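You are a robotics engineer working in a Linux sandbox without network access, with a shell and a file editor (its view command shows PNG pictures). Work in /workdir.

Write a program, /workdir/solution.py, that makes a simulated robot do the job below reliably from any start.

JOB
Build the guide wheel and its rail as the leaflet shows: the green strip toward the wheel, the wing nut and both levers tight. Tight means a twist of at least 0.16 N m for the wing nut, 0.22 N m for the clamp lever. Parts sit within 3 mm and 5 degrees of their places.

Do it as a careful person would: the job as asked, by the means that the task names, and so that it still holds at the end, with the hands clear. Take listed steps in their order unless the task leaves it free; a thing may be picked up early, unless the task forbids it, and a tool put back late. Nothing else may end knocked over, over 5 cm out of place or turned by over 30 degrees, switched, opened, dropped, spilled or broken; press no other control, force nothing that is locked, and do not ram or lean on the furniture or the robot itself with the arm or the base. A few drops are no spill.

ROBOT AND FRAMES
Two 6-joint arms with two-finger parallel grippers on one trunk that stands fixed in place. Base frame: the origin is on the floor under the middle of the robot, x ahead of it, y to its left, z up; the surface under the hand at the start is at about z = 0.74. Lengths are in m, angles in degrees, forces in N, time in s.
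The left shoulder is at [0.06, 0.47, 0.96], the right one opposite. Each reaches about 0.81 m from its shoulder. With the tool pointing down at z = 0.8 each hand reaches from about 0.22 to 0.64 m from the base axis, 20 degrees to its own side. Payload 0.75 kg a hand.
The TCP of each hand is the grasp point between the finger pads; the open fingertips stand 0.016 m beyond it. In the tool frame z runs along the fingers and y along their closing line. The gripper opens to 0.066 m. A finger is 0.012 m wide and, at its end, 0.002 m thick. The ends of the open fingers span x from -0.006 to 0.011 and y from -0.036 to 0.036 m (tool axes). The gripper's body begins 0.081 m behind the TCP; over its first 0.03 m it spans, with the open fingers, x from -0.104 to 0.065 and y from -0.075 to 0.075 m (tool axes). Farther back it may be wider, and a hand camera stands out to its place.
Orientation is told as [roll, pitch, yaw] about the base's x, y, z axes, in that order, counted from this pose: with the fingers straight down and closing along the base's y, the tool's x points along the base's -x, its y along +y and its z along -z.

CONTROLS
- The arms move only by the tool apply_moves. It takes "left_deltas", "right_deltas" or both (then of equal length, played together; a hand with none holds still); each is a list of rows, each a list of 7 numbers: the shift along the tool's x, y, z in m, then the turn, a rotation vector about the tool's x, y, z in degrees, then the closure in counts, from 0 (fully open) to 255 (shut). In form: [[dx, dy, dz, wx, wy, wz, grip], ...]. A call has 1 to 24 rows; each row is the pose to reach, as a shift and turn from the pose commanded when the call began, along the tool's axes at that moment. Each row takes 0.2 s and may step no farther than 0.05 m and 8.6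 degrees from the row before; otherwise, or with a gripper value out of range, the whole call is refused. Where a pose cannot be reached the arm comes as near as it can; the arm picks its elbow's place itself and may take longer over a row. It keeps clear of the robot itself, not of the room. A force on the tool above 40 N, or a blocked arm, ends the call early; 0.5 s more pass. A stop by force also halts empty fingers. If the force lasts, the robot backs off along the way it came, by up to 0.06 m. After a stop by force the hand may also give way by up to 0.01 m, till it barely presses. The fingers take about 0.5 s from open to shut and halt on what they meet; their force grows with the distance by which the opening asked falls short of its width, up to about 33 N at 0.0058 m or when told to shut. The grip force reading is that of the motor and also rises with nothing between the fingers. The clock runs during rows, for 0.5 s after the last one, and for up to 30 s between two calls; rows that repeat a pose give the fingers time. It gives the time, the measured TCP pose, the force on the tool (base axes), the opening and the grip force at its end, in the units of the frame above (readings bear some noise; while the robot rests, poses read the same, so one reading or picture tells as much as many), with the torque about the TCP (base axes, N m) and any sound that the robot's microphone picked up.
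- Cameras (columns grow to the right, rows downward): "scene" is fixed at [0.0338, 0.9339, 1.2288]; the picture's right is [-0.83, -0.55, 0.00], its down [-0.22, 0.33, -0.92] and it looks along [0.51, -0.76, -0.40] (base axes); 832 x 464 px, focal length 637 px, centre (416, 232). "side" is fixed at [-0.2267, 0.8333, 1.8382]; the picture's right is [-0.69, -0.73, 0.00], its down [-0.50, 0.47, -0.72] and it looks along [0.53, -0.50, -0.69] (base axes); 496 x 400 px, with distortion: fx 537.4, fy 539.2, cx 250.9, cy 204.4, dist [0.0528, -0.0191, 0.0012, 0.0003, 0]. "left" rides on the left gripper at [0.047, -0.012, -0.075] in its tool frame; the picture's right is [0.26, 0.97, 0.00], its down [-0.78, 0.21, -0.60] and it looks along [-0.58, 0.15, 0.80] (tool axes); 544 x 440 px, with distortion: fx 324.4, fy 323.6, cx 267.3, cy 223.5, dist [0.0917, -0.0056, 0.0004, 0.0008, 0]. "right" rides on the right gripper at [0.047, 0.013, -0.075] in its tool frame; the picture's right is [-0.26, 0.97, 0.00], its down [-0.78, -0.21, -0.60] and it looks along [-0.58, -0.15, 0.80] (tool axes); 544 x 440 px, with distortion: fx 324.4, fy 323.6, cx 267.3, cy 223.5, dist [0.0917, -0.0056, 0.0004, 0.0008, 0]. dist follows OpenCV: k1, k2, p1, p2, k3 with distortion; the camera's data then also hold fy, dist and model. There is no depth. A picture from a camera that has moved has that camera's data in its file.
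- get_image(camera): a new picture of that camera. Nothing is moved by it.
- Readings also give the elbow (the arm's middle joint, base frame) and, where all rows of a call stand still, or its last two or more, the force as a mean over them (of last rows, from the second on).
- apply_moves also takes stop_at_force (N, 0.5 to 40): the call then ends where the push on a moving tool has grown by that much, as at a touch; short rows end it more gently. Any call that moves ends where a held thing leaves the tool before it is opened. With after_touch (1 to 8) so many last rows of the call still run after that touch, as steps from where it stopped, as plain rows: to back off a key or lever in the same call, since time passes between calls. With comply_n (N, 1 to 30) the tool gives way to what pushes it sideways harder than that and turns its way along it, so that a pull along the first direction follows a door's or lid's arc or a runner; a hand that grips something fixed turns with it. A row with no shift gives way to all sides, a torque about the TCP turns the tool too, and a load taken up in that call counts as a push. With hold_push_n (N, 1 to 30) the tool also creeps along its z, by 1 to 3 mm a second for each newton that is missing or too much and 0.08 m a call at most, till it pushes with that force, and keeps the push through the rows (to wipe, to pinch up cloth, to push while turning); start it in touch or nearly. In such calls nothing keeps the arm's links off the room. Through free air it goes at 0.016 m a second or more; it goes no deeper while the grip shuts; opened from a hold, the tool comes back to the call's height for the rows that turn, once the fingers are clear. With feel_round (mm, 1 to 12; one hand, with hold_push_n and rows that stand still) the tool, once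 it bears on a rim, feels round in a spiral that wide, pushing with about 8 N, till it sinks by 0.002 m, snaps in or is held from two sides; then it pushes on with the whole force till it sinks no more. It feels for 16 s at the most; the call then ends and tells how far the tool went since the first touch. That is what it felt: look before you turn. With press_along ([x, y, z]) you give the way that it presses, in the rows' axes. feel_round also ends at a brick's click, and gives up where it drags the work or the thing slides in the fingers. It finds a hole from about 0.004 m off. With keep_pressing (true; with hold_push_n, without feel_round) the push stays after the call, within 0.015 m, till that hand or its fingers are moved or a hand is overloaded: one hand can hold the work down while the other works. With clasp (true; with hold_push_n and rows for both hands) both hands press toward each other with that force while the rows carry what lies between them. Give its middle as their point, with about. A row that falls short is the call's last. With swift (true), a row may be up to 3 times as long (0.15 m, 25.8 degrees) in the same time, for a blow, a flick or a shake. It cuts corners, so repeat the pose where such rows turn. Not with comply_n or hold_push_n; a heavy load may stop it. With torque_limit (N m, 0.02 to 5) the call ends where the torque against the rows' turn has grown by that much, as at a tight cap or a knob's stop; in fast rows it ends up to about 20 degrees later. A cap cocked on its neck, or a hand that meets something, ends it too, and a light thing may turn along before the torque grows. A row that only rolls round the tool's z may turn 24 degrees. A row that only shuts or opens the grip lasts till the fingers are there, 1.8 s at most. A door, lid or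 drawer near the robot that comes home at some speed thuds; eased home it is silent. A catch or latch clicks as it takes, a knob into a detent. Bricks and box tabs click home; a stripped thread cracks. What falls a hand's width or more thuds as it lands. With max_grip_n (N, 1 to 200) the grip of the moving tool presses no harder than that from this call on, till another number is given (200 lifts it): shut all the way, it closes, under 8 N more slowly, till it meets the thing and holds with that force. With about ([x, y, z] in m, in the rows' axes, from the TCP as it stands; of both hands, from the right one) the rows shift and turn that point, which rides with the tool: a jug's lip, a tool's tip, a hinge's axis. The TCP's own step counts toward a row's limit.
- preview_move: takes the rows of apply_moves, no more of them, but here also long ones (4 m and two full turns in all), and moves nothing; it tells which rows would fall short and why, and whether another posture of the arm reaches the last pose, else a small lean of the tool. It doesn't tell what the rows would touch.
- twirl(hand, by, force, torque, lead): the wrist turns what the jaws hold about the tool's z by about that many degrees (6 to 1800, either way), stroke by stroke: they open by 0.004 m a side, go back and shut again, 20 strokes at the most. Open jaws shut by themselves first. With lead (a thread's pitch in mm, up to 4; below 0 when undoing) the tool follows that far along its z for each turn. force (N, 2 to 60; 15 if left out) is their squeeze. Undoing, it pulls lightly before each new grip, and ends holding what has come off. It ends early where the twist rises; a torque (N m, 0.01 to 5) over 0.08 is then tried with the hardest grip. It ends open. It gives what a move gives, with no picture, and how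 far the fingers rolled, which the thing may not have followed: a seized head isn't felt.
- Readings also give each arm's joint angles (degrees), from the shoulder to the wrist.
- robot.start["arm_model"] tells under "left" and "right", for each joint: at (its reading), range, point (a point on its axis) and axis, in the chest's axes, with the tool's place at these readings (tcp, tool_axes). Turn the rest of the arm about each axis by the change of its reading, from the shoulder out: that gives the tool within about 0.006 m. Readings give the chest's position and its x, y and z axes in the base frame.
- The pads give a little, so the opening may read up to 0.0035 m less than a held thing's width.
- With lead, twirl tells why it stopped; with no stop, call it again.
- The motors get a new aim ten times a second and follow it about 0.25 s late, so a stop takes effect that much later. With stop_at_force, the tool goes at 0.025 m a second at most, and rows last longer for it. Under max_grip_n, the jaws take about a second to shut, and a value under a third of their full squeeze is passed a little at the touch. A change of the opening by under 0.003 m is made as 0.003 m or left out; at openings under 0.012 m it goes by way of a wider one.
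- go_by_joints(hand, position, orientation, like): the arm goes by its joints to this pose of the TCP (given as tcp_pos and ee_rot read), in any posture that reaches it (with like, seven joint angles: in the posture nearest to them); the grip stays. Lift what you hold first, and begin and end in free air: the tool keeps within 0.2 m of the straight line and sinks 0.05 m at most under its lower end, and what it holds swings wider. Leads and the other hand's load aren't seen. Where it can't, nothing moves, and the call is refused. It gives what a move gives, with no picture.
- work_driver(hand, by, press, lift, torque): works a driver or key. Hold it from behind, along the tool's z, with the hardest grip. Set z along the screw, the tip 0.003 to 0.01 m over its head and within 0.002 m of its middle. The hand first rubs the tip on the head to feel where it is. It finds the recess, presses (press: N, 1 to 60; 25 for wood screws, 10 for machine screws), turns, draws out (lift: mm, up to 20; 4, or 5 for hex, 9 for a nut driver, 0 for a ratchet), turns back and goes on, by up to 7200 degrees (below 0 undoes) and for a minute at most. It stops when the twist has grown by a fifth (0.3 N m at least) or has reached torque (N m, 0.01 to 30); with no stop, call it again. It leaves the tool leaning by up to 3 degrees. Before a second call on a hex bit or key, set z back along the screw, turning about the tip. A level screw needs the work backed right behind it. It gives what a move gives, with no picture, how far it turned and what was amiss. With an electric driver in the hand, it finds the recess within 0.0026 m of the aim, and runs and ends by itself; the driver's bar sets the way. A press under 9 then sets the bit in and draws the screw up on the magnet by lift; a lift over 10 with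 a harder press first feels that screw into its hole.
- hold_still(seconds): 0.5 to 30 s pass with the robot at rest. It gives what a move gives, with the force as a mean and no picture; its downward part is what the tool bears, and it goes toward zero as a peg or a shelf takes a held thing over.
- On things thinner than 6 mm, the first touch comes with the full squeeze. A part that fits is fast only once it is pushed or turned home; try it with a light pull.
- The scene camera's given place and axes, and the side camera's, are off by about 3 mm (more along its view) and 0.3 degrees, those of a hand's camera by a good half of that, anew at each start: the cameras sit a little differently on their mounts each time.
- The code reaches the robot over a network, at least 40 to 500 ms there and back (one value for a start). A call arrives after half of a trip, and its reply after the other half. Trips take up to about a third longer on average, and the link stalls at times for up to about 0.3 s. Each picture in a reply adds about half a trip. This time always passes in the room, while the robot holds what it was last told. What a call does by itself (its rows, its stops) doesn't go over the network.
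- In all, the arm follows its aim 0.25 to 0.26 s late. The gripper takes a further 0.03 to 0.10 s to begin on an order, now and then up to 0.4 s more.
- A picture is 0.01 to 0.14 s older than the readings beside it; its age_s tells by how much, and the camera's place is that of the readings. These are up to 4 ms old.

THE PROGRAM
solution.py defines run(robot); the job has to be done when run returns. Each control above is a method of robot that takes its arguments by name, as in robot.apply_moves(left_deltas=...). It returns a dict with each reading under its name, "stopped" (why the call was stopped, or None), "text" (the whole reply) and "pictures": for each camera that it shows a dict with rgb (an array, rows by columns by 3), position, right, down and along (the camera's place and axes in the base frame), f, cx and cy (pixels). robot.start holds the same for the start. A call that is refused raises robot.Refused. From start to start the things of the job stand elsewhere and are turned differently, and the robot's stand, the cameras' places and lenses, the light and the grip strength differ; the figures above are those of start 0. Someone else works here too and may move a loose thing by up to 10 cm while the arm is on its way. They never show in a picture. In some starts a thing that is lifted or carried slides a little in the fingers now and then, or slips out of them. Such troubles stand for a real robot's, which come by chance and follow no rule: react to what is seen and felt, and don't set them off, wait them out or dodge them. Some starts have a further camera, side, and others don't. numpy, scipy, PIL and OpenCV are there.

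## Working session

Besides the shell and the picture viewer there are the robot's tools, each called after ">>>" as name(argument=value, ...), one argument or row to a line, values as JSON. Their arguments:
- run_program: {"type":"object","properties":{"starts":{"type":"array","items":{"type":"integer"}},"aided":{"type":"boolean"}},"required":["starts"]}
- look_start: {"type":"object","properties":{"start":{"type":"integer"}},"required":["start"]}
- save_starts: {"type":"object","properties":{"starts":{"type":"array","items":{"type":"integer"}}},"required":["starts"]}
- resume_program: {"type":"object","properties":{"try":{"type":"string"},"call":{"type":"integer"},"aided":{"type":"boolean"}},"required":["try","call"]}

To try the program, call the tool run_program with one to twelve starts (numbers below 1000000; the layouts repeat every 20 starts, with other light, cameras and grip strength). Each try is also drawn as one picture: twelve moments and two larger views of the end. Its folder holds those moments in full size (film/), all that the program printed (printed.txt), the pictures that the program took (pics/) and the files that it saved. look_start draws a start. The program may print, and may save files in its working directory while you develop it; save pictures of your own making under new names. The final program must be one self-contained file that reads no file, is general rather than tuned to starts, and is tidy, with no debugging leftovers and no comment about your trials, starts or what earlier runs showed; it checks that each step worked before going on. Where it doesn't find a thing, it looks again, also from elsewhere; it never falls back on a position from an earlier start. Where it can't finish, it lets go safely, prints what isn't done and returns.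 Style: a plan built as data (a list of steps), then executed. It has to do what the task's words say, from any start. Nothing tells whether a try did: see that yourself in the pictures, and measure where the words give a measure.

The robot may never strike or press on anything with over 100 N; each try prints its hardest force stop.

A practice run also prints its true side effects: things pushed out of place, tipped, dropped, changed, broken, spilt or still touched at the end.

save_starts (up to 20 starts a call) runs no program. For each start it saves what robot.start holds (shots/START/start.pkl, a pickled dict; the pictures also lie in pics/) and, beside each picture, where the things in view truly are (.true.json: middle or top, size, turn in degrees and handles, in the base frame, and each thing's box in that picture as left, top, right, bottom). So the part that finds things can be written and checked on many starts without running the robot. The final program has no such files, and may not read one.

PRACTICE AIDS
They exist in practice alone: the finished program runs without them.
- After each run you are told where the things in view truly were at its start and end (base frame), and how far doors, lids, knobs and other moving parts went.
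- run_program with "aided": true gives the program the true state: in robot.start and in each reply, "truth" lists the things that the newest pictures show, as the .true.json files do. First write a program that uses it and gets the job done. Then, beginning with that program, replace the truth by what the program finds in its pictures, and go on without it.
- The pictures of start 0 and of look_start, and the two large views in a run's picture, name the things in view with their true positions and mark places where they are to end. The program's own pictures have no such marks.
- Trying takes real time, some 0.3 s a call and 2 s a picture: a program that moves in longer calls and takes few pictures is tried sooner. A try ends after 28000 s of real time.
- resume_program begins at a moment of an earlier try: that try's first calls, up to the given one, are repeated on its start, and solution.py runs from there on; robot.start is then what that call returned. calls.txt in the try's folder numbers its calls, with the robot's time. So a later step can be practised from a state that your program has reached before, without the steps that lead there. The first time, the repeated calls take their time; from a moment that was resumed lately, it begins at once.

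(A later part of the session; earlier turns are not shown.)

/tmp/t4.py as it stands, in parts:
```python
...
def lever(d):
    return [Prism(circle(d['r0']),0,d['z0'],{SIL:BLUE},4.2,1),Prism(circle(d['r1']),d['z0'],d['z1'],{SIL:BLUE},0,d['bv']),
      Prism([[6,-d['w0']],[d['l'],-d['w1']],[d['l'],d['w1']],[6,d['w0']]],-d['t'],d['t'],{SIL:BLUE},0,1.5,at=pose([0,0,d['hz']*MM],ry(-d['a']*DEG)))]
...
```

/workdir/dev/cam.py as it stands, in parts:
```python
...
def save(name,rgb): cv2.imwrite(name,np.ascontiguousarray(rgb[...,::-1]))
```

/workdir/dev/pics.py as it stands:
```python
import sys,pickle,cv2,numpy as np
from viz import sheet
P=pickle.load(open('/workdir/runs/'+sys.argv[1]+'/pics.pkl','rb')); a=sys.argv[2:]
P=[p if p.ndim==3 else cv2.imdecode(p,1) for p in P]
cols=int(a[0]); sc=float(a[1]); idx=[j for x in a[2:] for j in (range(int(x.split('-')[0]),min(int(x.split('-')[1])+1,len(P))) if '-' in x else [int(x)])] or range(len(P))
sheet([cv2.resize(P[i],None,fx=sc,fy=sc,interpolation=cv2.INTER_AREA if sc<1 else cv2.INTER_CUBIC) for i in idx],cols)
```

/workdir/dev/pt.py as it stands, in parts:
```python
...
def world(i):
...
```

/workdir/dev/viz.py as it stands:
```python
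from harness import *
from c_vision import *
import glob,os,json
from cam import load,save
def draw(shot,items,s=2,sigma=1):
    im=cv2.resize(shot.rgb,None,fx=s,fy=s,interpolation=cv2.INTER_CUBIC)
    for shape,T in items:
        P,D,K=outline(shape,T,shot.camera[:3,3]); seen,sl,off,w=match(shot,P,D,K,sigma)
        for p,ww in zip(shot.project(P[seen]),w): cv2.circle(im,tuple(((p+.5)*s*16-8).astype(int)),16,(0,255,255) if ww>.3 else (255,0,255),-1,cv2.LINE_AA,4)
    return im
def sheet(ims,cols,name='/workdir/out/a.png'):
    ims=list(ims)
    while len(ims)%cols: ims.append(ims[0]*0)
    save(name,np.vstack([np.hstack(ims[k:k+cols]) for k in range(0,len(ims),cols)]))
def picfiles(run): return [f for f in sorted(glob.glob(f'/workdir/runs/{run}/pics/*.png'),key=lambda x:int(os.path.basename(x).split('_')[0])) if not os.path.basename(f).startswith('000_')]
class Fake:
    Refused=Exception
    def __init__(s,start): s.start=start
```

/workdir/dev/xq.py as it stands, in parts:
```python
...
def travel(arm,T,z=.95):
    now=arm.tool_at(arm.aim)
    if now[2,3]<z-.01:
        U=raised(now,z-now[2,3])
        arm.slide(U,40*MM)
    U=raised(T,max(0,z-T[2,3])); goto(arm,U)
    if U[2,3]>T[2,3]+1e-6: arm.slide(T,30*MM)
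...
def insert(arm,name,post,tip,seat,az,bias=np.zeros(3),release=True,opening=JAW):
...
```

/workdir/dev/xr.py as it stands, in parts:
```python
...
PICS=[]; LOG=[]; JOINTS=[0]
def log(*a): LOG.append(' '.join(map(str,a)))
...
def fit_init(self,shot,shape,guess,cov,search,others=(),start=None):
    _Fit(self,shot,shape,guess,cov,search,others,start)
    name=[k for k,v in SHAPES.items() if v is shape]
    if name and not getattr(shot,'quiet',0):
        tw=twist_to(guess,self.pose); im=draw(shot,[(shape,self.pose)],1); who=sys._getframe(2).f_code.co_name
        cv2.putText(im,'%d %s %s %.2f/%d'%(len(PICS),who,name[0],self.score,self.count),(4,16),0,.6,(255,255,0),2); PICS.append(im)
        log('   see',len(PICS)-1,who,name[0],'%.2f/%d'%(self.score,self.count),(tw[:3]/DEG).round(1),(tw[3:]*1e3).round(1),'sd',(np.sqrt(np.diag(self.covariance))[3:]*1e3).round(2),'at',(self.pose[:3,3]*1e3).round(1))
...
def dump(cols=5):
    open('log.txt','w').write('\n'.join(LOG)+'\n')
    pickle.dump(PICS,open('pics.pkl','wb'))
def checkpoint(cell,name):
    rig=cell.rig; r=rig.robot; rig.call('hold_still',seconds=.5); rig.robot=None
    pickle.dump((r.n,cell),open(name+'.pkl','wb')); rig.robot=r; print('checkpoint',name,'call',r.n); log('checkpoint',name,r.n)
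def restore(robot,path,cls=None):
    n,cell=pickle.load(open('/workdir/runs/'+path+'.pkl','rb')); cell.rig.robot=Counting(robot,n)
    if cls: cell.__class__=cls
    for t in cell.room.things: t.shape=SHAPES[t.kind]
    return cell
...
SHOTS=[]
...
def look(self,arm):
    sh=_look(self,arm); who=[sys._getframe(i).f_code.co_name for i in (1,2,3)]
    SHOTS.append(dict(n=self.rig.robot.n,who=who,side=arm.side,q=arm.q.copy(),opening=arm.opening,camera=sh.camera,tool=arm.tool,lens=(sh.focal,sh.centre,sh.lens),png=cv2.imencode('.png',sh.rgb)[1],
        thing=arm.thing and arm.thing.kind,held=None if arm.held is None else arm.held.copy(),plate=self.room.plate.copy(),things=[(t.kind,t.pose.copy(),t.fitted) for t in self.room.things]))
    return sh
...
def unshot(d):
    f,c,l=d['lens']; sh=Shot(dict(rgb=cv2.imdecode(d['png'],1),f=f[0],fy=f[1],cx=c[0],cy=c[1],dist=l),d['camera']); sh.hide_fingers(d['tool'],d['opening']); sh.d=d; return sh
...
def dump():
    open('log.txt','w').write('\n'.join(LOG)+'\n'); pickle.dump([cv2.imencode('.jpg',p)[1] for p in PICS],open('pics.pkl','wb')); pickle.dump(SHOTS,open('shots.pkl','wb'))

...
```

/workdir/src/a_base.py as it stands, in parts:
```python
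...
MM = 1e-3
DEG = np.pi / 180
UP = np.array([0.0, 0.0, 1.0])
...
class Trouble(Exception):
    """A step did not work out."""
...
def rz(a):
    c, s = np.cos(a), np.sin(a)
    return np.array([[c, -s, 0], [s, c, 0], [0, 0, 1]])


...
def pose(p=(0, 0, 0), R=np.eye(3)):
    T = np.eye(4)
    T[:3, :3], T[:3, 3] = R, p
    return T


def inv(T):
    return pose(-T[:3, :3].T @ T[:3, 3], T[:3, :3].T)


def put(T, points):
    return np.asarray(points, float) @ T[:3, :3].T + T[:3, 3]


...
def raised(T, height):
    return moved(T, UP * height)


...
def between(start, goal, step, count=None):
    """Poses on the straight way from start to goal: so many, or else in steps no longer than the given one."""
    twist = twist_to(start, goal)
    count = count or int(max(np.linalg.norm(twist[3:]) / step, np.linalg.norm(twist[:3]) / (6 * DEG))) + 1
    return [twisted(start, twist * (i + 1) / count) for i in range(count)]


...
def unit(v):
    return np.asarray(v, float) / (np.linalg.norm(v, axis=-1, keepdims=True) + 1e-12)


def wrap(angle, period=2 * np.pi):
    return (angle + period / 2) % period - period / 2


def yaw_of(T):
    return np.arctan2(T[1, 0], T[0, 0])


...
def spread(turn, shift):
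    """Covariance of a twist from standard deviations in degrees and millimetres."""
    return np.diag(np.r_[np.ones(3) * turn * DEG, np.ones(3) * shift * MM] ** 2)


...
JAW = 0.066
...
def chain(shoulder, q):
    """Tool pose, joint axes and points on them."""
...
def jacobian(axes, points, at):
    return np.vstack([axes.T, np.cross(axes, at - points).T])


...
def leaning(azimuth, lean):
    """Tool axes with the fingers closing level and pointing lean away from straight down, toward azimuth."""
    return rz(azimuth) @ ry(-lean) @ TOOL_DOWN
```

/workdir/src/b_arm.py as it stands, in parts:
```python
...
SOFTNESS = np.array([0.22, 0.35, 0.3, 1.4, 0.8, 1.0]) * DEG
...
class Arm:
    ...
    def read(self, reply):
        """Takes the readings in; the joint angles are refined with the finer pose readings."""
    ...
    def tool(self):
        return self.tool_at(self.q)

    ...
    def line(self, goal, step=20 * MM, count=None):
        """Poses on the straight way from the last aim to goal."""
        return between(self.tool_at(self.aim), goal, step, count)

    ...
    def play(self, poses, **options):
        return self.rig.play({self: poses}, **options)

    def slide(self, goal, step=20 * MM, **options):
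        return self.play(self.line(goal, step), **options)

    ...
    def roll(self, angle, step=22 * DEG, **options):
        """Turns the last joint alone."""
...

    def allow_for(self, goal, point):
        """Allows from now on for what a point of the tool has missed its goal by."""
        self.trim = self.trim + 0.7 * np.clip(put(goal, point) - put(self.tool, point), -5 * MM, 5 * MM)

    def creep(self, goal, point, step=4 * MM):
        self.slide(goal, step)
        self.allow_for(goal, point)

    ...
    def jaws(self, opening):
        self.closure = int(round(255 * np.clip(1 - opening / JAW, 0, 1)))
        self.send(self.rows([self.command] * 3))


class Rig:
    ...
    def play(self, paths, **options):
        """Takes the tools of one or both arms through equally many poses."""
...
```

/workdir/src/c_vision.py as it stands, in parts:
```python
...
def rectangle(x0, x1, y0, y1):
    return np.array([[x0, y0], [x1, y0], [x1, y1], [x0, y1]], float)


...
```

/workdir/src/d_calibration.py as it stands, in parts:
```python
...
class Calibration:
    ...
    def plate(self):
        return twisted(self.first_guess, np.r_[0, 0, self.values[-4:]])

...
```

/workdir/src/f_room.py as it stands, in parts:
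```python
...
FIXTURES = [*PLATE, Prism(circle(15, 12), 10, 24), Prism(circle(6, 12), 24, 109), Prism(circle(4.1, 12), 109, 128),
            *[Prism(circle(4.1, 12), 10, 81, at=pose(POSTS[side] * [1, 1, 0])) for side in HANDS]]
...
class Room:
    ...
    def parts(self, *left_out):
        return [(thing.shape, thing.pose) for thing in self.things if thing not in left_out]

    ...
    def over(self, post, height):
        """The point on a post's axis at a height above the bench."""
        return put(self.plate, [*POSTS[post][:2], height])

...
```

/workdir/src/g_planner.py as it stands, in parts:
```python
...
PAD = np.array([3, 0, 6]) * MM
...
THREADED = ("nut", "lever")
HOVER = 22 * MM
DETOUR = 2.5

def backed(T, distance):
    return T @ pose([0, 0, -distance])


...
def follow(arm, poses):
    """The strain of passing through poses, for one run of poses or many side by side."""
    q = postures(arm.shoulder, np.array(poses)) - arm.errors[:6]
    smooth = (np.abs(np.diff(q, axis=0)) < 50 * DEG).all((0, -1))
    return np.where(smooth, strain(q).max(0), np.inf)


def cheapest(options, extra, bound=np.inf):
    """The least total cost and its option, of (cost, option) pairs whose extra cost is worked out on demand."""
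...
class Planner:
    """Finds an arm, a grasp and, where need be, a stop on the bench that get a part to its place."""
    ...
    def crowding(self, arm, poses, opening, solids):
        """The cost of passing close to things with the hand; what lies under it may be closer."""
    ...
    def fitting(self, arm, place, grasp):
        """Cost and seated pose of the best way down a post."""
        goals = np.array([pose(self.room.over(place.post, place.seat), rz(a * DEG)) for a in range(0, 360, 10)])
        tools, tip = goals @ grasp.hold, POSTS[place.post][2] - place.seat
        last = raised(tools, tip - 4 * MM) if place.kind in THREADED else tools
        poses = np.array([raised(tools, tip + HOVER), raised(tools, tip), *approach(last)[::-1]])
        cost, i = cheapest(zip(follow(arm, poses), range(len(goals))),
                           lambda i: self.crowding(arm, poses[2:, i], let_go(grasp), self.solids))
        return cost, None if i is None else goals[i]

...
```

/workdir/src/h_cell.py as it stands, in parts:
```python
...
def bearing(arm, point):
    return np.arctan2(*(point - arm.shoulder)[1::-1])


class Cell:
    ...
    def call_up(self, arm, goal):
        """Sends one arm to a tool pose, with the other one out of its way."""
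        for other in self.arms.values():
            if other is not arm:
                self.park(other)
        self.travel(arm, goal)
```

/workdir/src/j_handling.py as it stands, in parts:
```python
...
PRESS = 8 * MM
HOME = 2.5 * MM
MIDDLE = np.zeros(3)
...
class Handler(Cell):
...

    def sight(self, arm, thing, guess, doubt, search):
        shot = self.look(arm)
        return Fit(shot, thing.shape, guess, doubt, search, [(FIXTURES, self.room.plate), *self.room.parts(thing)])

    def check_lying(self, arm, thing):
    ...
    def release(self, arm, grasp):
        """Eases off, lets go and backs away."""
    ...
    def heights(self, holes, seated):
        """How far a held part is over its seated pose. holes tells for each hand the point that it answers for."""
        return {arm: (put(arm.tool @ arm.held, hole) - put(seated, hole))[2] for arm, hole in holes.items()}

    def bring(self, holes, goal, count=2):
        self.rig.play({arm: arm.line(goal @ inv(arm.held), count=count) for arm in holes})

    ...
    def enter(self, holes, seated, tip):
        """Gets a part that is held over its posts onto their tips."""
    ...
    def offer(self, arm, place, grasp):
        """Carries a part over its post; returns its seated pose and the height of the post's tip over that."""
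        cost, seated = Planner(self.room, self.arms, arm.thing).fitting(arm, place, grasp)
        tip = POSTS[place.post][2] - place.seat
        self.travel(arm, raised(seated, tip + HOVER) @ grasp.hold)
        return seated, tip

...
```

```bash
cd /workdir; python3 - <<'E'
s=open('src/g_planner.py').read()
s=s.replace("""        last = raised(tools, tip - 4 * MM) if place.kind in THREADED else tools
""","""        last = raised(goals @ pose(R=rz(-SWING)) @ grasp.hold, tip - 5 * MM) if place.kind in THREADED else tools
""")
s=s.replace("HOVER = 22 * MM\n","SWING = 30 * DEG\nHOVER = 22 * MM\n")
open('src/g_planner.py','w').write(s)
s=open('src/b_arm.py').read()
s=s.replace('''    def allow_for(''','''    def push(self, point, direction):
        """The force with which a point of the tool presses along a direction, judged by how far it trails its aim."""
        T, axes, points = chain(self.shoulder, self.q)
        levers = direction @ jacobian(axes, points, put(T, point))[3:]
        return levers @ (self.aim - self.q) / (levers ** 2 @ SOFTNESS)

    def allow_for(''')
open('src/b_arm.py','w').write(s)
E
cat > src/l_screws.py <<'E'
from k_rail import *  # DEV


# ---------------------------------------------------------------- the wing nut and the levers

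PITCH = 1.25 * MM
FORK_OPENING = 33 * MM
FORK_START, FORK_END = -70 * DEG, 160 * DEG
NUT_RUBS, NUT_TIGHT = 0.2, 0.8
HANDLE_HEIGHT, HANDLE_HALF = 38.5 * MM, 12 * MM
CRANK_STEP = 20 * DEG
LEVER_RUBS, LEVER_TIGHT = 0.2, 0.55
Crank = namedtuple("Crank", "radius lean depth")
CRANKS = [(((50 - radius) / 10) ** 2 + (lean / 30) ** 2 + (10 - depth) / 3, Crank(radius * MM, lean * DEG, depth * MM))
          for radius in range(30, 51, 4) for lean in range(15, 61, 3) for depth in (10, 7, 4, 1)]


def fingertip(crank):
    """The point between the shut fingers that is kept level with a lever's handle."""
    return np.array([3.5 * MM, 0, 15.9 * MM - crank.depth])


class Fitter(RailFitter):
    """Starts the nut and the levers on their threads, runs them down and tightens them."""

    def start_thread(self, arm, place, grasp):
        """Sets a part on its post, turns it a little, and lets go once a light pull does not lift it."""
        thing, holes = arm.thing, {arm: MIDDLE}
        seated, tip = self.offer(arm, place, grasp)
        turned = seated @ pose(R=rz(-SWING))
        for _ in range(3):
            self.enter(holes, seated, tip)
            arm.play(between(raised(seated, tip - PRESS), raised(turned, tip - PRESS), 0, 8) @ inv(arm.held))
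            height = self.heights(holes, seated)[arm]
            self.bring(holes, raised(turned, height + 10 * MM), 4)
            if self.heights(holes, seated)[arm] < height + 3 * MM:
                self.release(arm, grasp)
                thing.pose, thing.fitted = raised(turned, height), True
                return
            self.bring(holes, raised(turned, tip + HOVER), 4)
            arm.play(between(raised(turned, tip + HOVER), raised(seated, tip + HOVER), 0, 8) @ inv(arm.held))
        raise Trouble(f"the {thing.kind} does not take its thread")

    def check_screw(self, arm, thing, place):
        """Sees how far a part on its thread is turned, and returns its height over its seat."""
        shot = self.look(arm)
        fits = [self.fit(shot, thing, thing.pose @ pose(R=rz(turn)), spread([0.3, 0.3, 20], [1, 1, 2]), 8)
                for turn in np.arange(0, 180 if thing.kind == "nut" else 360, 30) * DEG]
        fit = max(fits, key=lambda fit: fit.support)
        if fit.score < 0.25:
            raise Trouble(f"the {thing.kind} is not seen on its post")
        height = fit.pose[2, 3] - self.room.plate[2, 3]
        thing.pose = pose(self.room.over(place.post, height), rz(yaw_of(fit.pose)))
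        return height - place.seat

    def nearest_arm(self, point):
        return min(self.arms.values(), key=lambda arm: np.linalg.norm(point - arm.shoulder))

    def turn_nut(self, nut, place):
        """Turns the wing nut by half turns, with the half open fingers as a fork on its wings."""
        arm = self.nearest_arm(nut.pose[:3, 3])
        azimuth = bearing(arm, nut.pose[:3, 3])

        def fork(lean):
            return backed(pose(nut.pose[:3, 3] + UP * 6 * MM, leaning(azimuth, lean)), 16 * MM)

        lean = min(np.arange(10, 36, 2) * DEG, key=lambda lean: follow(arm, [fork(lean)]) + (lean / (10 * DEG)) ** 2)
        self.call_up(arm, backed(fork(lean), 30 * MM))
        self.check_screw(arm, nut, place)
        arm.creep(backed(fork(lean), 8 * MM), PAD)
        for _ in range(24):
            for _ in range(4):
                arm.creep(fork(lean), PAD)
                if np.linalg.norm(put(fork(lean), PAD) - put(arm.tool, PAD)) < 2 * MM:
                    break
            left = self.check_screw(arm, nut, place)
            rest = arm.aim[5]
            arm.roll(FORK_START + (azimuth - yaw_of(nut.pose) - FORK_START) % np.pi)
            arm.jaws(FORK_OPENING)
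            twist = 0
            while arm.aim[5] - rest < FORK_END - DEG and twist < NUT_TIGHT:
                step = 3 * DEG if twist > NUT_RUBS else np.pi if left > 2.5 * MM else 15 * DEG
                arm.roll(min(step, rest + FORK_END - arm.aim[5]))
                twist = -arm.torque @ arm.tool[:3, 2]
            arm.roll(-15 * DEG)
            arm.jaws(JAW)
            arm.roll(rest - arm.aim[5])
            if twist >= NUT_TIGHT:
                break
        arm.slide(backed(fork(lean), 30 * MM))
        if twist < NUT_TIGHT or abs(self.check_screw(arm, nut, place)) > HOME:
            raise Trouble("the wing nut does not get tight on its seat")

    def crank_pose(self, arm, lever, crank, angle):
        point = lever.pose[:3, 3] + rz(angle) @ [crank.radius, 0, HANDLE_HEIGHT]
        return pose(point, leaning(bearing(arm, lever.pose[:3, 3]), crank.lean)) @ pose(-fingertip(crank))

    def best_crank(self, arm, lever, angle):
        """How the shut fingers best stand beside a lever, at an angle round it."""
        planner = Planner(self.room, self.arms, lever)
        solids = planner.solids + [(lever.shape[:2], raised(lever.pose, 2 * MM))]
        tools = [self.crank_pose(arm, lever, crank, angle) for _, crank in CRANKS]
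        costs = follow(arm, [tools]) + [cost for cost, _ in CRANKS]
        i = cheapest(zip(costs, range(len(tools))), lambda i: planner.crowding(arm, [tools[i]], 0, solids) / 2)[1]
        if i is None:
            raise Trouble("the fingers cannot get round a lever")
        return CRANKS[i][1]

    def crank_round(self, arm, lever):
        """Pushes a lever's handle clockwise with the shut fingers, for a turn or two; tells whether it got tight."""
        angle = yaw_of(lever.pose) + 2.5 * CRANK_STEP
        cranks = [self.best_crank(arm, lever, angle - i * CRANK_STEP) for i in range(18)]
        start = self.crank_pose(arm, lever, cranks[0], angle)
        self.travel(arm, raised(start, 30 * MM))
        arm.jaws(0)
        for above in (20 * MM, 8 * MM, 0):
            arm.creep(raised(start, above), fingertip(cranks[0]))
        gone, twist = 0, 0
        while gone < 2.1 * 2 * np.pi and twist < LEVER_TIGHT:
            gone += CRANK_STEP / 4 if twist > LEVER_RUBS else CRANK_STEP
            index, part = divmod(gone / CRANK_STEP + 1e-6, 1)
            crank = Crank(*np.array([cranks[int(index + i) % 18] for i in (0, 1)]).T @ [1 - part, part])
            arm.slide(raised(self.crank_pose(arm, lever, crank, angle - gone), -PITCH * gone / (2 * np.pi)), 8 * MM)
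            outward = (put(arm.tool, fingertip(crank)) - lever.pose[:3, 3]) * [1, 1, 0]
            twist = arm.push(fingertip(crank), np.cross(unit(outward), UP)) * np.linalg.norm(outward)
            self.note(arm, lever, crank, angle - gone, outward, twist)  # DEV
        arm.slide(self.crank_pose(arm, lever, crank, np.arctan2(outward[1], outward[0]) + CRANK_STEP / 2), 8 * MM)
        arm.slide(raised(arm.tool, 30 * MM), 10 * MM)
        arm.jaws(JAW)
        return twist >= LEVER_TIGHT

    def turn_lever(self, lever, place):
        arm, tight = self.nearest_arm(lever.pose[:3, 3]), False
        views = [backed(pose(lever.pose[:3, 3] + UP * 50 * MM, leaning(bearing(arm, lever.pose[:3, 3]), lean * DEG)), 0.06)
                 for lean in range(10, 51, 5)]
        view = views[np.argmin(follow(arm, [views]) + np.arange(len(views)) / 2)]
        for _ in range(8):
            self.call_up(arm, view)
            if abs(self.check_screw(arm, lever, place)) < HOME and tight:
                return
            tight = self.crank_round(arm, lever)
        raise Trouble("a lever does not get tight on its seat")
E
python3 - <<'E'
s=open('/workdir/src/j_handling.py').read()
s=s.replace('''    def sight(self, arm, thing, guess, doubt, search):
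        shot = self.look(arm)
        return Fit(shot, thing.shape, guess, doubt, search, [(FIXTURES, self.room.plate), *self.room.parts(thing)])
''','''    def fit(self, shot, thing, guess, doubt, search):
        return Fit(shot, thing.shape, guess, doubt, search, [(FIXTURES, self.room.plate), *self.room.parts(thing)])

    def sight(self, arm, thing, guess, doubt, search):
        return self.fit(self.look(arm), thing, guess, doubt, search)
''')
open('/workdir/src/j_handling.py','w').write(s)
s=open('/workdir/dev/xr.py').read()
s=s.replace("who=sys._getframe(2).f_code.co_name\n","who=next(n for n in (sys._getframe(i).f_code.co_name for i in range(1,6)) if n not in ('fit','sight','<listcomp>'))\n        if who=='check_screw': return\n")
s+='''
def note(self,arm,lever,crank,angle,outward,twist):
    LOG.pop(); az=bearing(arm,lever.pose[:3,3]); tip=put(arm.tool,fingertip(crank))
    log('crank n%d aim %4.0f at %4.0f r %.0f/%.0f lean %.0f d %.0f z %.1f twist %.2f'%(arm.rig.robot.n,wrap(angle-az)/DEG,wrap(np.arctan2(outward[1],outward[0])-az)/DEG,np.linalg.norm(outward)*1e3,crank.radius*1e3,crank.lean/DEG,crank.depth*1e3,(tip[2]-lever.pose[2,3]-HANDLE_HEIGHT)*1e3,twist),arm.force)
Fitter.note=note
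_cs=Fitter.check_screw
def cs(self,arm,thing,place):
    try: h=_cs(self,arm,thing,place)
    finally:
        sh=unshot(SHOTS[-1]); im=draw(sh,[(thing.shape,thing.pose)],1); cv2.putText(im,'%d screw'%len(PICS),(4,16),0,.6,(255,255,0),2); PICS.append(im)
    log('   screw',len(PICS)-1,'left %.1f'%(h*1e3),'yaw %.0f rel %.0f'%(yaw_of(thing.pose)/DEG,wrap(yaw_of(thing.pose)-bearing(arm,thing.pose[:3,3]))/DEG)); return h
Fitter.check_screw=cs
'''
open('/workdir/dev/xr.py','w').write(s)
E
cat > solution.py <<'E'
import sys; sys.path.insert(0,'/workdir/dev')
from xr import *
def run(robot):
    try:
        cell=restore(robot,'033_start0/engaged',Fitter); p,m,seated,tip=cell.keep; a=m.arm; t=a.thing
        cell.release(a,m.grasp); t.pose=raised(seated,tip-6*MM); t.fitted=True; cell.keep=(t,p); checkpoint(cell,'free')
        cell.turn_lever(t,p); checkpoint(cell,'tight')
    except Trouble as e: print(e)
    finally: dump()
E
```

```text
(no output)
```

>>> resume_program(
  try="033_start0",
  call=299,
)

```text
start 0: the program ran to its end; ended at 770 s after 193 calls; force stops 0; side effects: none; picture: runs/034_start0/film.png
truly, at the start (base frame, m): bronze bush middle [0.598, -0.293, 0.747], turned 45.0 degrees; wheel disc middle [0.427, 0.284, 0.765], turned -8.0 degrees; wheel tyre middle [0.697, 0.314, 0.758], turned 126.0 degrees; wheel hub middle [0.612, 0.506, 0.759], turned -145.0 degrees; ball bearing middle [0.457, -0.197, 0.748], turned 131.0 degrees; black spacer middle [0.392, 0.447, 0.746], turned 92.0 degrees; guide rail middle [0.414, -0.01, 0.748], turned -72.0 degrees; post sleeve middle [0.727, -0.249, 0.761], turned 106.0 degrees; post sleeve middle [0.608, -0.159, 0.761], turned -164.0 degrees; wing nut middle [0.474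, 0.481, 0.752], turned 76.0 degrees; clamp lever middle [0.533, -0.444, 0.752], turned 165.0 degrees; clamp lever middle [0.693, -0.415, 0.752], turned -139.0 degrees
truly, at the end (base frame, m): bronze bush middle [0.598, -0.293, 0.747], turned 45.0 degrees; wheel disc middle [0.48, 0.304, 0.765], turned -10.0 degrees; wheel tyre middle [0.697, 0.314, 0.758], turned 126.0 degrees; wheel hub middle [0.612, 0.506, 0.759], turned -145.0 degrees; ball bearing middle [0.457, -0.197, 0.748], turned 131.0 degrees; black spacer middle [0.392, 0.447, 0.746], turned 92.0 degrees; guide rail middle [0.631, 0.041, 0.8], turned -90.0 degrees; post sleeve middle [0.635, -0.074, 0.771], turned 119.0 degrees; post sleeve middle [0.635, 0.155, 0.771], turned -53.0 degrees; wing nut middle [0.474, 0.481, 0.752], turned 76.0 degrees; clamp lever middle [0.642, -0.053, 0.829], turned 73.0 degrees; clamp lever middle [0.693, -0.415, 0.752], turned -139.0 degrees; leaflet middle [0.916, -0.014, 0.873], turned -90.0 degrees
checkpoint free call 305
checkpoint tight call 492
```

```bash
cd /workdir; dev/lg 034_start0 | grep -E "screw|^crank n" | head -48; dev/lg 034_start0 | grep -E "screw"; python3 dev/pics.py 034_start0 4 0.7
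```

```text
 screw 12 left 7.0 yaw 85 rel 49
crank n316 aim 79 at 81 r 49/50 lean 39 d 10 z -0.6 twist 0.08 [5.1 3.9 3.5]
crank n317 aim 59 at 59 r 47/46 lean 42 d 10 z 1.7 twist -0.00 [-8.4 -3.9 2.9]
crank n318 aim 39 at 39 r 51/50 lean 48 d 10 z -0.2 twist 0.00 [1.8 2.2 4.7]
crank n319 aim 19 at 28 r 53/50 lean 51 d 10 z 2.8 twist 0.19 [-14.4 -9.4 3.2]
crank n320 aim -1 at 8 r 48/46 lean 51 d 10 z 4.6 twist 0.15 [19.6 14.3 -3.]
crank n321 aim -21 at -10 r 49/50 lean 51 d 10 z 4.9 twist 0.19 [-22. -11.4 3.8]
crank n322 aim -41 at -30 r 45/50 lean 48 d 10 z 4.5 twist 0.21 [14.7 10. -3.]
crank n323 aim -46 at -36 r 45/50 lean 46 d 10 z 4.2 twist 0.21 [-16.9 -8. 3.2]
crank n324 aim -51 at -39 r 44/50 lean 45 d 10 z 3.7 twist 0.25 [-7.4 -2.2 3.3]
crank n325 aim -56 at -49 r 45/50 lean 43 d 10 z 3.1 twist 0.18 [2. 1.7 -6.4]
crank n326 aim -76 at -73 r 52/50 lean 37 d 10 z 5.6 twist 0.12 [-20.1 -9.9 2.9]
crank n327 aim -96 at -95 r 50/50 lean 34 d 10 z 4.5 twist 0.02 [25.8 15.6 -1.1]
crank n328 aim -116 at -113 r 50/50 lean 28 d 10 z 3.8 twist 0.11 [9.8 5.3 -5.3]
crank n329 aim -136 at -132 r 52/50 lean 25 d 10 z 2.2 twist 0.10 [23.9 14. -1.5]
crank n330 aim -156 at -150 r 52/50 lean 22 d 10 z 0.1 twist 0.13 [12.1 5.6 -5.1]
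crank n331 aim -176 at -169 r 53/50 lean 21 d 10 z -0.1 twist 0.13 [5.9 2.9 -3.7]
crank n332 aim 164 at 174 r 47/50 lean 21 d 10 z 1.9 twist 0.16 [-19.8 -15. 0.4]
crank n333 aim 144 at 151 r 43/50 lean 23 d 10 z 1.8 twist 0.12 [7.7 5. 4.8]
crank n334 aim 124 at 127 r 46/50 lean 26 d 10 z 0.1 twist 0.09 [-15.1 -12.8 1.]
crank n335 aim 104 at 107 r 44/50 lean 32 d 10 z -1.7 twist 0.14 [-0.9 -1.1 3.2]
crank n336 aim 84 at 86 r 47/50 lean 38 d 10 z -2.9 twist 0.11 [-7.1 -5. 2.9]
crank n337 aim 64 at 65 r 46/47 lean 41 d 10 z -3.2 twist 0.02 [-19.7 -13. 1.8]
crank n338 aim 44 at 46 r 49/49 lean 47 d 10 z -3.9 twist 0.06 [-15.6 -9.9 4.1]
crank n339 aim 24 at 28 r 54/50 lean 50 d 10 z 2.6 twist 0.09 [1.6 3.1 4.1]
crank n340 aim 4 at 15 r 49/47 lean 51 d 10 z 2.4 twist 0.19 [13.2 11.4 -3.7]
crank n341 aim -16 at -5 r 48/49 lean 51 d 10 z 3.8 twist 0.18 [-16.1 -7.9 3.9]
crank n342 aim -36 at -24 r 45/50 lean 49 d 10 z 3.3 twist 0.21 [10.6 9.8 -4.2]
crank n343 aim -41 at -30 r 45/50 lean 48 d 10 z 3.1 twist 0.21 [-17.1 -7.7 6.1]
crank n344 aim -46 at -33 r 44/50 lean 46 d 10 z 3.1 twist 0.25 [-22. -9.6 2.5]
crank n345 aim -51 at -38 r 44/50 lean 45 d 10 z 2.7 twist 0.26 [-23.1 -9.2 3.6]
crank n346 aim -56 at -44 r 42/50 lean 43 d 10 z 2.0 twist 0.26 [6.6 5.4 -3.5]
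crank n347 aim -61 at -56 r 47/50 lean 42 d 10 z 1.3 twist 0.15 [22.6 13.4 -3.7]
crank n348 aim -81 at -77 r 52/50 lean 36 d 10 z 4.9 twist 0.18 [-20.2 -10.5 2.7]
crank n349 aim -101 at -100 r 50/50 lean 33 d 10 z 3.6 twist 0.06 [24.9 13.7 -0.4]
crank n350 aim -121 at -119 r 49/50 lean 27 d 10 z 1.8 twist 0.08 [-12.7 -6.4 2.]
crank n351 aim -141 at -136 r 52/50 lean 24 d 10 z 0.1 twist 0.14 [25.5 14.4 -3.8]
crank n352 aim -161 at -154 r 51/50 lean 21 d 10 z 0.1 twist 0.13 [-10.6 -6.6 1.7]
crank n353 aim 179 at -171 r 50/50 lean 21 d 10 z -2.5 twist 0.16 [25.4 15.9 -2.2]
crank n354 aim 159 at 169 r 48/50 lean 21 d 10 z -0.7 twist 0.17 [-19.7 -14.8 0.5]
crank n355 aim 139 at 147 r 45/50 lean 24 d 10 z -0.6 twist 0.16 [19.1 12.6 -3.]
crank n356 aim 119 at 124 r 46/50 lean 27 d 10 z -2.1 twist 0.15 [-17.8 -14.7 0.8]
crank n357 aim 99 at 101 r 48/50 lean 33 d 10 z -0.2 twist 0.12 [22.3 16.9 -1.8]
crank n358 aim 79 at 82 r 50/50 lean 39 d 10 z -3.8 twist 0.16 [-7.4 -6.3 2.7]
crank n359 aim 59 at 62 r 48/46 lean 42 d 10 z -3.7 twist 0.08 [-20.5 -12.5 1.5]
 screw 25 left 4.4 yaw 77 rel 42
crank n371 aim 72 at 71 r 48/50 lean 39 d 10 z 0.7 twist -0.06 [2.5 1.5 4.4]
crank n372 aim 52 at 52 r 49/50 lean 45 d 10 z -1.5 twist 0.01 [1.9 2.6 3.3]
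 screw 12 left 7.0 yaw 85 rel 49
 screw 25 left 4.4 yaw 77 rel 42
 screw 38 left 2.1 yaw 65 rel 30
 screw 51 left -0.6 yaw 76 rel 40
 screw 64 left -0.8 yaw 73 rel 38
```

View /workdir/out/a.png

```text
read_image /workdir/out/a.png failed: ret.returncode=1, ret.stderr=b'convert: the picture is 1524x5236 pixels; each side may be at most 4096\n'
```

```bash
cd /workdir; dev/lg 034_start0 | grep -E "screw|^crank n" | tail -32; dev/lg 034_start0 | grep "see" | sed -n 1,12p | cut -c1-90; python3 dev/pics.py 034_start0 3 0.8 12 38 64
```

```text
crank n445 aim 155 at 166 r 48/50 lean 22 d 10 z 1.1 twist 0.19 [-15.9 -11.8 0.8]
crank n446 aim 135 at 139 r 45/50 lean 25 d 10 z 0.1 twist 0.10 [8. 5.6 2.]
crank n447 aim 115 at 115 r 46/50 lean 29 d 10 z -0.6 twist -0.00 [5.9 4.2 2.]
crank n448 aim 95 at 94 r 50/50 lean 35 d 10 z -3.2 twist -0.04 [-13.8 -10.8 1.5]
crank n449 aim 75 at 73 r 48/49 lean 40 d 10 z -1.5 twist -0.11 [1.4 1. 2.1]
crank n450 aim 55 at 56 r 48/47 lean 44 d 10 z -1.1 twist 0.04 [-18.1 -13.2 2.5]
crank n451 aim 35 at 37 r 50/50 lean 49 d 10 z -1.6 twist 0.05 [-3.2 -1.5 4.3]
crank n452 aim 15 at 23 r 53/49 lean 51 d 10 z 2.1 twist 0.16 [-7.4 -2.4 3.3]
crank n453 aim -5 at 1 r 48/47 lean 51 d 10 z 3.4 twist 0.10 [24.4 18.4 -4.5]
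crank n454 aim -25 at -16 r 49/50 lean 50 d 10 z 3.4 twist 0.16 [-17.6 -9.1 4.4]
crank n455 aim -45 at -35 r 44/49 lean 46 d 10 z 2.7 twist 0.20 [24. 15.1 -4.3]
crank n456 aim -65 at -61 r 46/47 lean 41 d 10 z 1.8 twist 0.13 [11.9 6.3 -5.8]
crank n457 aim -85 at -83 r 47/50 lean 37 d 10 z 1.8 twist 0.11 [12.8 8.3 -4.1]
crank n458 aim -105 at -102 r 50/50 lean 31 d 10 z 3.5 twist 0.14 [8.6 3.7 -5.4]
crank n459 aim -125 at -122 r 51/50 lean 26 d 10 z 5.8 twist 0.12 [-5.7 -4. -5.5]
crank n460 aim -145 at -141 r 51/50 lean 23 d 10 z 2.5 twist 0.11 [9.3 5.1 -1.3]
crank n461 aim -165 at -157 r 51/50 lean 21 d 10 z 0.6 twist 0.17 [6. 2.4 -4.5]
crank n462 aim 175 at -175 r 50/50 lean 21 d 10 z -0.5 twist 0.17 [19.3 10.5 -2.7]
crank n463 aim 155 at 164 r 48/50 lean 22 d 10 z -1.3 twist 0.17 [-19.4 -14.1 -0.3]
crank n464 aim 135 at 138 r 45/50 lean 25 d 10 z -0.1 twist 0.08 [-9.1 -7.6 0.9]
crank n465 aim 115 at 118 r 45/50 lean 29 d 10 z -3.1 twist 0.10 [-18.7 -15.4 1.3]
crank n466 aim 95 at 97 r 47/50 lean 35 d 10 z -8.5 twist 0.14 [6. 3.9 1.8]
crank n467 aim 75 at 76 r 48/49 lean 40 d 10 z -5.9 twist 0.06 [-23.1 -16.6 1.9]
crank n468 aim 55 at 61 r 50/47 lean 44 d 10 z -6.5 twist 0.21 [-26.7 -18.7 3.2]
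crank n469 aim 50 at 58 r 55/48 lean 45 d 10 z -2.6 twist 0.30 [7.6 8.2 -5.6]
crank n470 aim 45 at 55 r 56/49 lean 47 d 10 z -3.5 twist 0.37 [-9.7 -4.4 6.8]
crank n471 aim 40 at 53 r 60/50 lean 48 d 10 z -3.8 twist 0.51 [0.4 4.1 4.6]
 screw 51 left -0.6 yaw 76 rel 40
crank n483 aim 70 at 69 r 47/50 lean 39 d 10 z 1.8 twist -0.05 [-20.6 -15.6 1.1]
crank n484 aim 50 at 56 r 52/50 lean 45 d 10 z -3.0 twist 0.19 [5.5 5.9 3.2]
crank n485 aim 30 at 52 r 58/46 lean 48 d 10 z -3.8 twist 0.72 [-26.6 -15.9 6.7]
 screw 64 left -0.8 yaw 73 rel 38
 see 0 <genexpr> lever 0.58/114 [0. 0.1 -0.5] [-0.3 0.1 -0.] sd [0.31 0.19 0.41] at [633. 
 see 1 <genexpr> lever 0.35/109 [0. -0. -6.6] [-0.5 -0. 0.4] sd [0.34 0.2 0.51] at [632.8 
 see 2 <genexpr> lever 0.33/110 [0. 0. -1.5] [-0.5 -0. 0.3] sd [0.36 0.21 0.53] at [632.9 
 see 3 <genexpr> lever 0.33/79 [0. 0. 10.5] [-0.2 0.1 0.] sd [0.59 0.24 0.72] at [633.1 -6
 see 4 <genexpr> lever 0.41/88 [0. -0. -2.5] [-0.4 -0. 0.3] sd [0.39 0.21 0.51] at [632.9 
 see 5 <genexpr> lever 0.30/83 [0. 0. -6.7] [-0.5 0. 0.3] sd [0.4 0.3 0.55] at [632.9 -65.
 see 6 <genexpr> lever 0.25/108 [0. 0. -11.1] [-0.4 0.1 0.2] sd [0.36 0.23 0.54] at [632.9
 see 7 <genexpr> lever 0.30/114 [0.1 0. 10.3] [-0.6 -0. 0.5] sd [0.32 0.19 0.45] at [632.8
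 see 8 <genexpr> lever 0.29/116 [0.1 0. -0.8] [-0.6 -0.1 0.5] sd [0.36 0.21 0.57] at [632.
 see 9 <genexpr> lever 0.32/117 [0.1 0. -0.2] [-0.5 -0. 0.4] sd [0.4 0.23 0.71] at [632.8 
 see 10 <genexpr> lever 0.32/115 [0.1 0. -0.8] [-0.5 -0. 0.3] sd [0.39 0.23 0.69] at [632.
 see 11 <genexpr> lever 0.33/116 [0.1 0. -3.] [-0.4 0. 0.1] sd [0.34 0.21 0.53] at [632.9 
```

View /workdir/out/a.png

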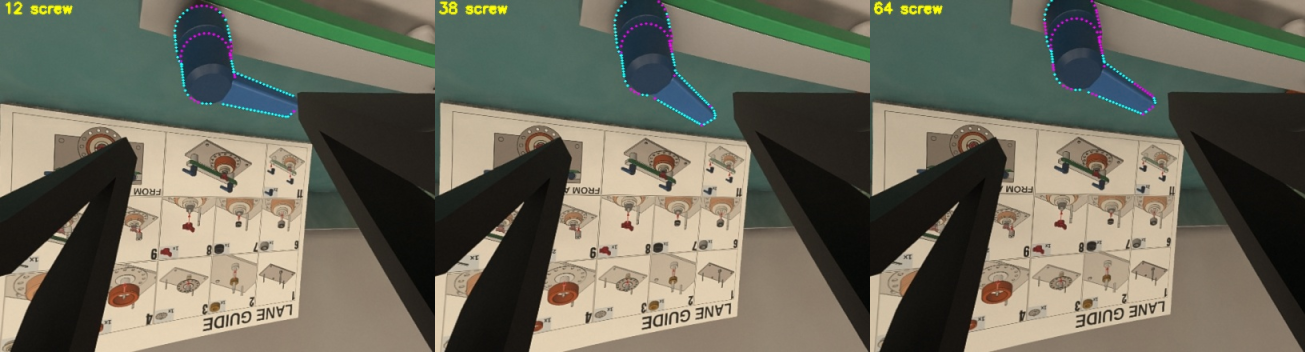

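```bash
cd /workdir; cat dev/sv1.py dev/sv3.py dev/cam.py | cut -c1-220; cd dev; python3 - <<'E'
from pt import *
im=np.full((700,1500,3),255,np.uint8); col={}
for i in range(20):
    rig,room=world(i); print(i,room.plate[:2,3],'leaf',(room.leaflet[:2,3]-room.plate[:2,3]),'%.0f'%(yaw_of(room.leaflet)/DEG),end=' | ' if i%3<2 else '\n')
    for t in room.things:
        p=t.middle-room.plate[:3,3]; uv=(int(750-p[1]*1000),int(450-p[0]*1000)); cv2.putText(im,t.kind[:2],uv,0,.45,(0,0,0) if t.kind!='lever' else (0,0,255),1)
cv2.rectangle(im,(600,316),(900,485),(255,0,0)); cv2.line(im,(0,640),(1500,640),(0,128,0))
save('/workdir/out/a.png',im)
E
```

```text
import sys; sys.path.insert(0,'/workdir/src')
import a_base as B
from lib1 import *
import glob
rows=[]
for f in glob.glob('/workdir/runs/009*/log.pkl'):
    log=pickle.load(open(f,'rb')); prev={}
    for name,k,r,cmd,_ in log:
        if name=='go_by_joints':
            h=k['hand']; q=fine_q(h,r); T,ax,pt=B.chain(SH[h],q); c=cmd[h]
            tau=(ax*(np.cross(pt[3]-pt,r[h+'_force'])+np.array(r[h+'_torque']))).sum(1)
            if h in prev and np.abs(c-q).max()<.06: rows.append((f,h,c-q,q-prev[h],B.weight_arms(ax,pt,T),tau,ax@np.cross(T[:3,0],[0,0,-1]),q))
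            prev[h]=q
print(len(rows))
for j in range(6):
    R=[r for r in rows if abs(r[3][j])>.004 and abs(r[7][4])>.25]
    y=np.degrees([r[2][j] for r in R]); s=np.array([np.sign(r[3][j]) for r in R]); G=np.array([r[4][j] for r in R]); X=np.array([r[6][j] for r in R]); big=np.array([abs(r[3][j])>.06 for r in R]); tau=np.array([r[5][j] fo
    for nm,A in (('a',np.c_[G,X*0,s*0+1,s]),('b',np.c_[G,X,s*0+1,s,s*big,s*np.abs(G.sum(1))]),('t',np.c_[G,X,s*0+1,tau])):
        w=np.linalg.solve(A.T@A+1e-3*np.eye(A.shape[1]),A.T@y); print(j,nm,len(y),w,np.std(y-A@w).round(3))
    print('   bands',[ (k[0][-18:-8],k[1][0],round(float(np.mean([(yy-a@w[:5])*ss for yy,a,ss,r in zip(y,A[:,:5],s,R) if r[:2]==k])),2)) for k in sorted(set(r[:2] for r in R))])
import sys; sys.path.insert(0,'/workdir/src')
import a_base as B
from lib1 import *
import glob
K=np.array([.22,.34,.3,1.4,.8,1.2])
for hh in ('right','left'):
  D=[]
  for f in ['/workdir/runs/009_start0/log.pkl','/workdir/runs/007_start0/log.pkl']:
    log=pickle.load(open(f,'rb'))
    for name,k,r,cmd,_ in log:
        if name=='go_by_joints' and k['hand']==hh:
            h=k['hand']; q=fine_q(h,r); T,ax,pt=B.chain(SH[h],q); c=cmd[h]
            tau=(ax*(np.cross(pt[3]-pt,r[h+'_force'])+np.array(r[h+'_torque']))).sum(1); G=B.weight_arms(ax,pt,T)
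            s=np.array([0,G[1]@[-2,-1.5,-.64],G[2]@[0,-2.1,0]+.14,-3.1*G[3,2],-1.3*G[4,2],0])-K*tau
            if np.abs(c-q).max()<.06: D.append((c,q+np.radians(s)))
  C=[fk(hh,d[0]) for d in D]; E=[fk(hh,d[1]) for d in D]
  print(hh,len(D),'pos err',np.std([e[0]-c[0] for c,e in zip(C,E)],0)*1e3,'rot err',np.degrees(np.std([Rot.from_matrix(e[1]@c[1].T).as_rotvec() for c,e in zip(C,E)],0)),'tool',np.degrees(np.std([Rot.from_matrix(c[1].T@e[
  reps={'joint':None,'pos':lambda T:T[0]*10,'euler':lambda T:np.radians(rpy(T[1])),'eulR':lambda T:Rot.from_matrix(T[1]).as_euler('xyz'),'rv':lambda T:Rot.from_matrix(T[1]).as_rotvec(),'rv0':lambda T:Rot.from_matrix(T[1]
  for n,fn in reps.items():
    v=np.array([fn(c) for c in C]) if fn else np.array([d[0] for d in D]); e=(np.array([fn(c) for c in E]) if fn else np.array([d[1] for d in D]))-v; out=[]
    for j in range(v.shape[1]):
        ok=np.abs(e[:,j])<.05; ee=e[ok,j]-e[ok,j].mean(); fr=np.arange(30,900,.05); z=np.abs(np.exp(2j*np.pi*np.outer(fr,v[ok,j]))@ee)/len(ee)/ee.std(); out.append('%.5f:%.2f'%(1/fr[z.argmax()],z.max()))
    print('  ',n,*out)
import numpy as np, cv2, pickle, json, glob
def K(p): return np.array([[p['f'],0,p['cx']],[0,p.get('fy',p['f']),p['cy']],[0,0,1.]])
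def D(p): return np.array(p.get('dist',np.zeros(5)),float)
def Rc(p):
    M=np.array([p['right'],p['down'],p['along']],float); u,s,v=np.linalg.svd(M); return u@v
def proj(p,X):
    X=np.asarray(X,float).reshape(-1,3)
    c=(X-np.array(p['position']))@Rc(p).T
    return cv2.projectPoints(c,np.zeros(3),np.zeros(3),K(p),D(p))[0].reshape(-1,2)
def rays(p,uv):
    n=cv2.undistortPoints(np.asarray(uv,float).reshape(-1,1,2),K(p),D(p)).reshape(-1,2)
    return np.c_[n,np.ones(len(n))]@Rc(p)
def onz(p,uv,z):
    d=rays(p,uv); o=np.array(p['position']); return o+d*((z-o[2])/d[:,2])[:,None]
def start(i): return pickle.load(open(f'/workdir/shots/{i}/start.pkl','rb'))
def truth(i): return json.load(open(f'/workdir/shots/{i}/pics/000_scene.true.json'))['things']
def top(p,x0,x1,y0,y1,z,res=0.001):
    xs=np.arange(x1,x0,-res); ys=np.arange(y1,y0,-res)
    X,Y=np.meshgrid(xs,ys,indexing='ij')
    P=np.c_[X.ravel(),Y.ravel(),np.full(X.size,z)]
    uv=proj(p,P).astype(np.float32).reshape(*X.shape,2)
    dep=((P-np.array(p['position']))@np.array(p['along'])).reshape(X.shape)
    uv[dep<0.02]=-10
    return cv2.remap(p['rgb'],uv[...,0],uv[...,1],cv2.INTER_CUBIC)
def load(path):
    p=json.load(open(path[:-4]+'.json')); p['rgb']=cv2.imread(path)[...,::-1].copy(); return p
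def save(name,rgb): cv2.imwrite(name,np.ascontiguousarray(rgb[...,::-1]))
0 [0.53 0.04] leaf [ 0.28 -0.06] 0 | 1 [ 0.53 -0.01] leaf [ 0.27 -0.02] -6 | 2 [0.43 0.04] leaf [ 0.21 -0.04] 9
3 [ 0.48 -0.06] leaf [ 0.2  -0.08] -12 | 4 [ 0.43 -0.11] leaf [ 0.23 -0.09] 9 | 5 [ 0.48 -0.01] leaf [0.27 0.02] -3
6 [ 0.43 -0.01] leaf [ 0.26 -0.07] -3 | 7 [0.43 0.04] leaf [0.27 0.04] 0 | 8 [ 0.53 -0.11] leaf [0.23 0.06] -6
9 [ 0.43 -0.01] leaf [ 0.27 -0.03] 0 | 10 [ 0.48 -0.01] leaf [0.25 0.05] -3 | 11 [ 0.43 -0.06] leaf [ 0.27 -0.04] 0
12 [0.43 0.04] leaf [0.25 0.1 ] -3 | 13 [ 0.43 -0.01] leaf [ 0.27 -0.01] 6 | 14 [0.48 0.09] leaf [0.25 0.04] -3
15 [0.48 0.04] leaf [0.24 0.15] -3 | 16 [ 0.48 -0.06] leaf [0.19 0.08] 0 | 17 [0.48 0.04] leaf [0.28 0.08] 0
18 [ 0.48 -0.01] leaf [0.25 0.09] 3 | 19 [ 0.53 -0.06] leaf [0.25 0.  ] 9 | 
```

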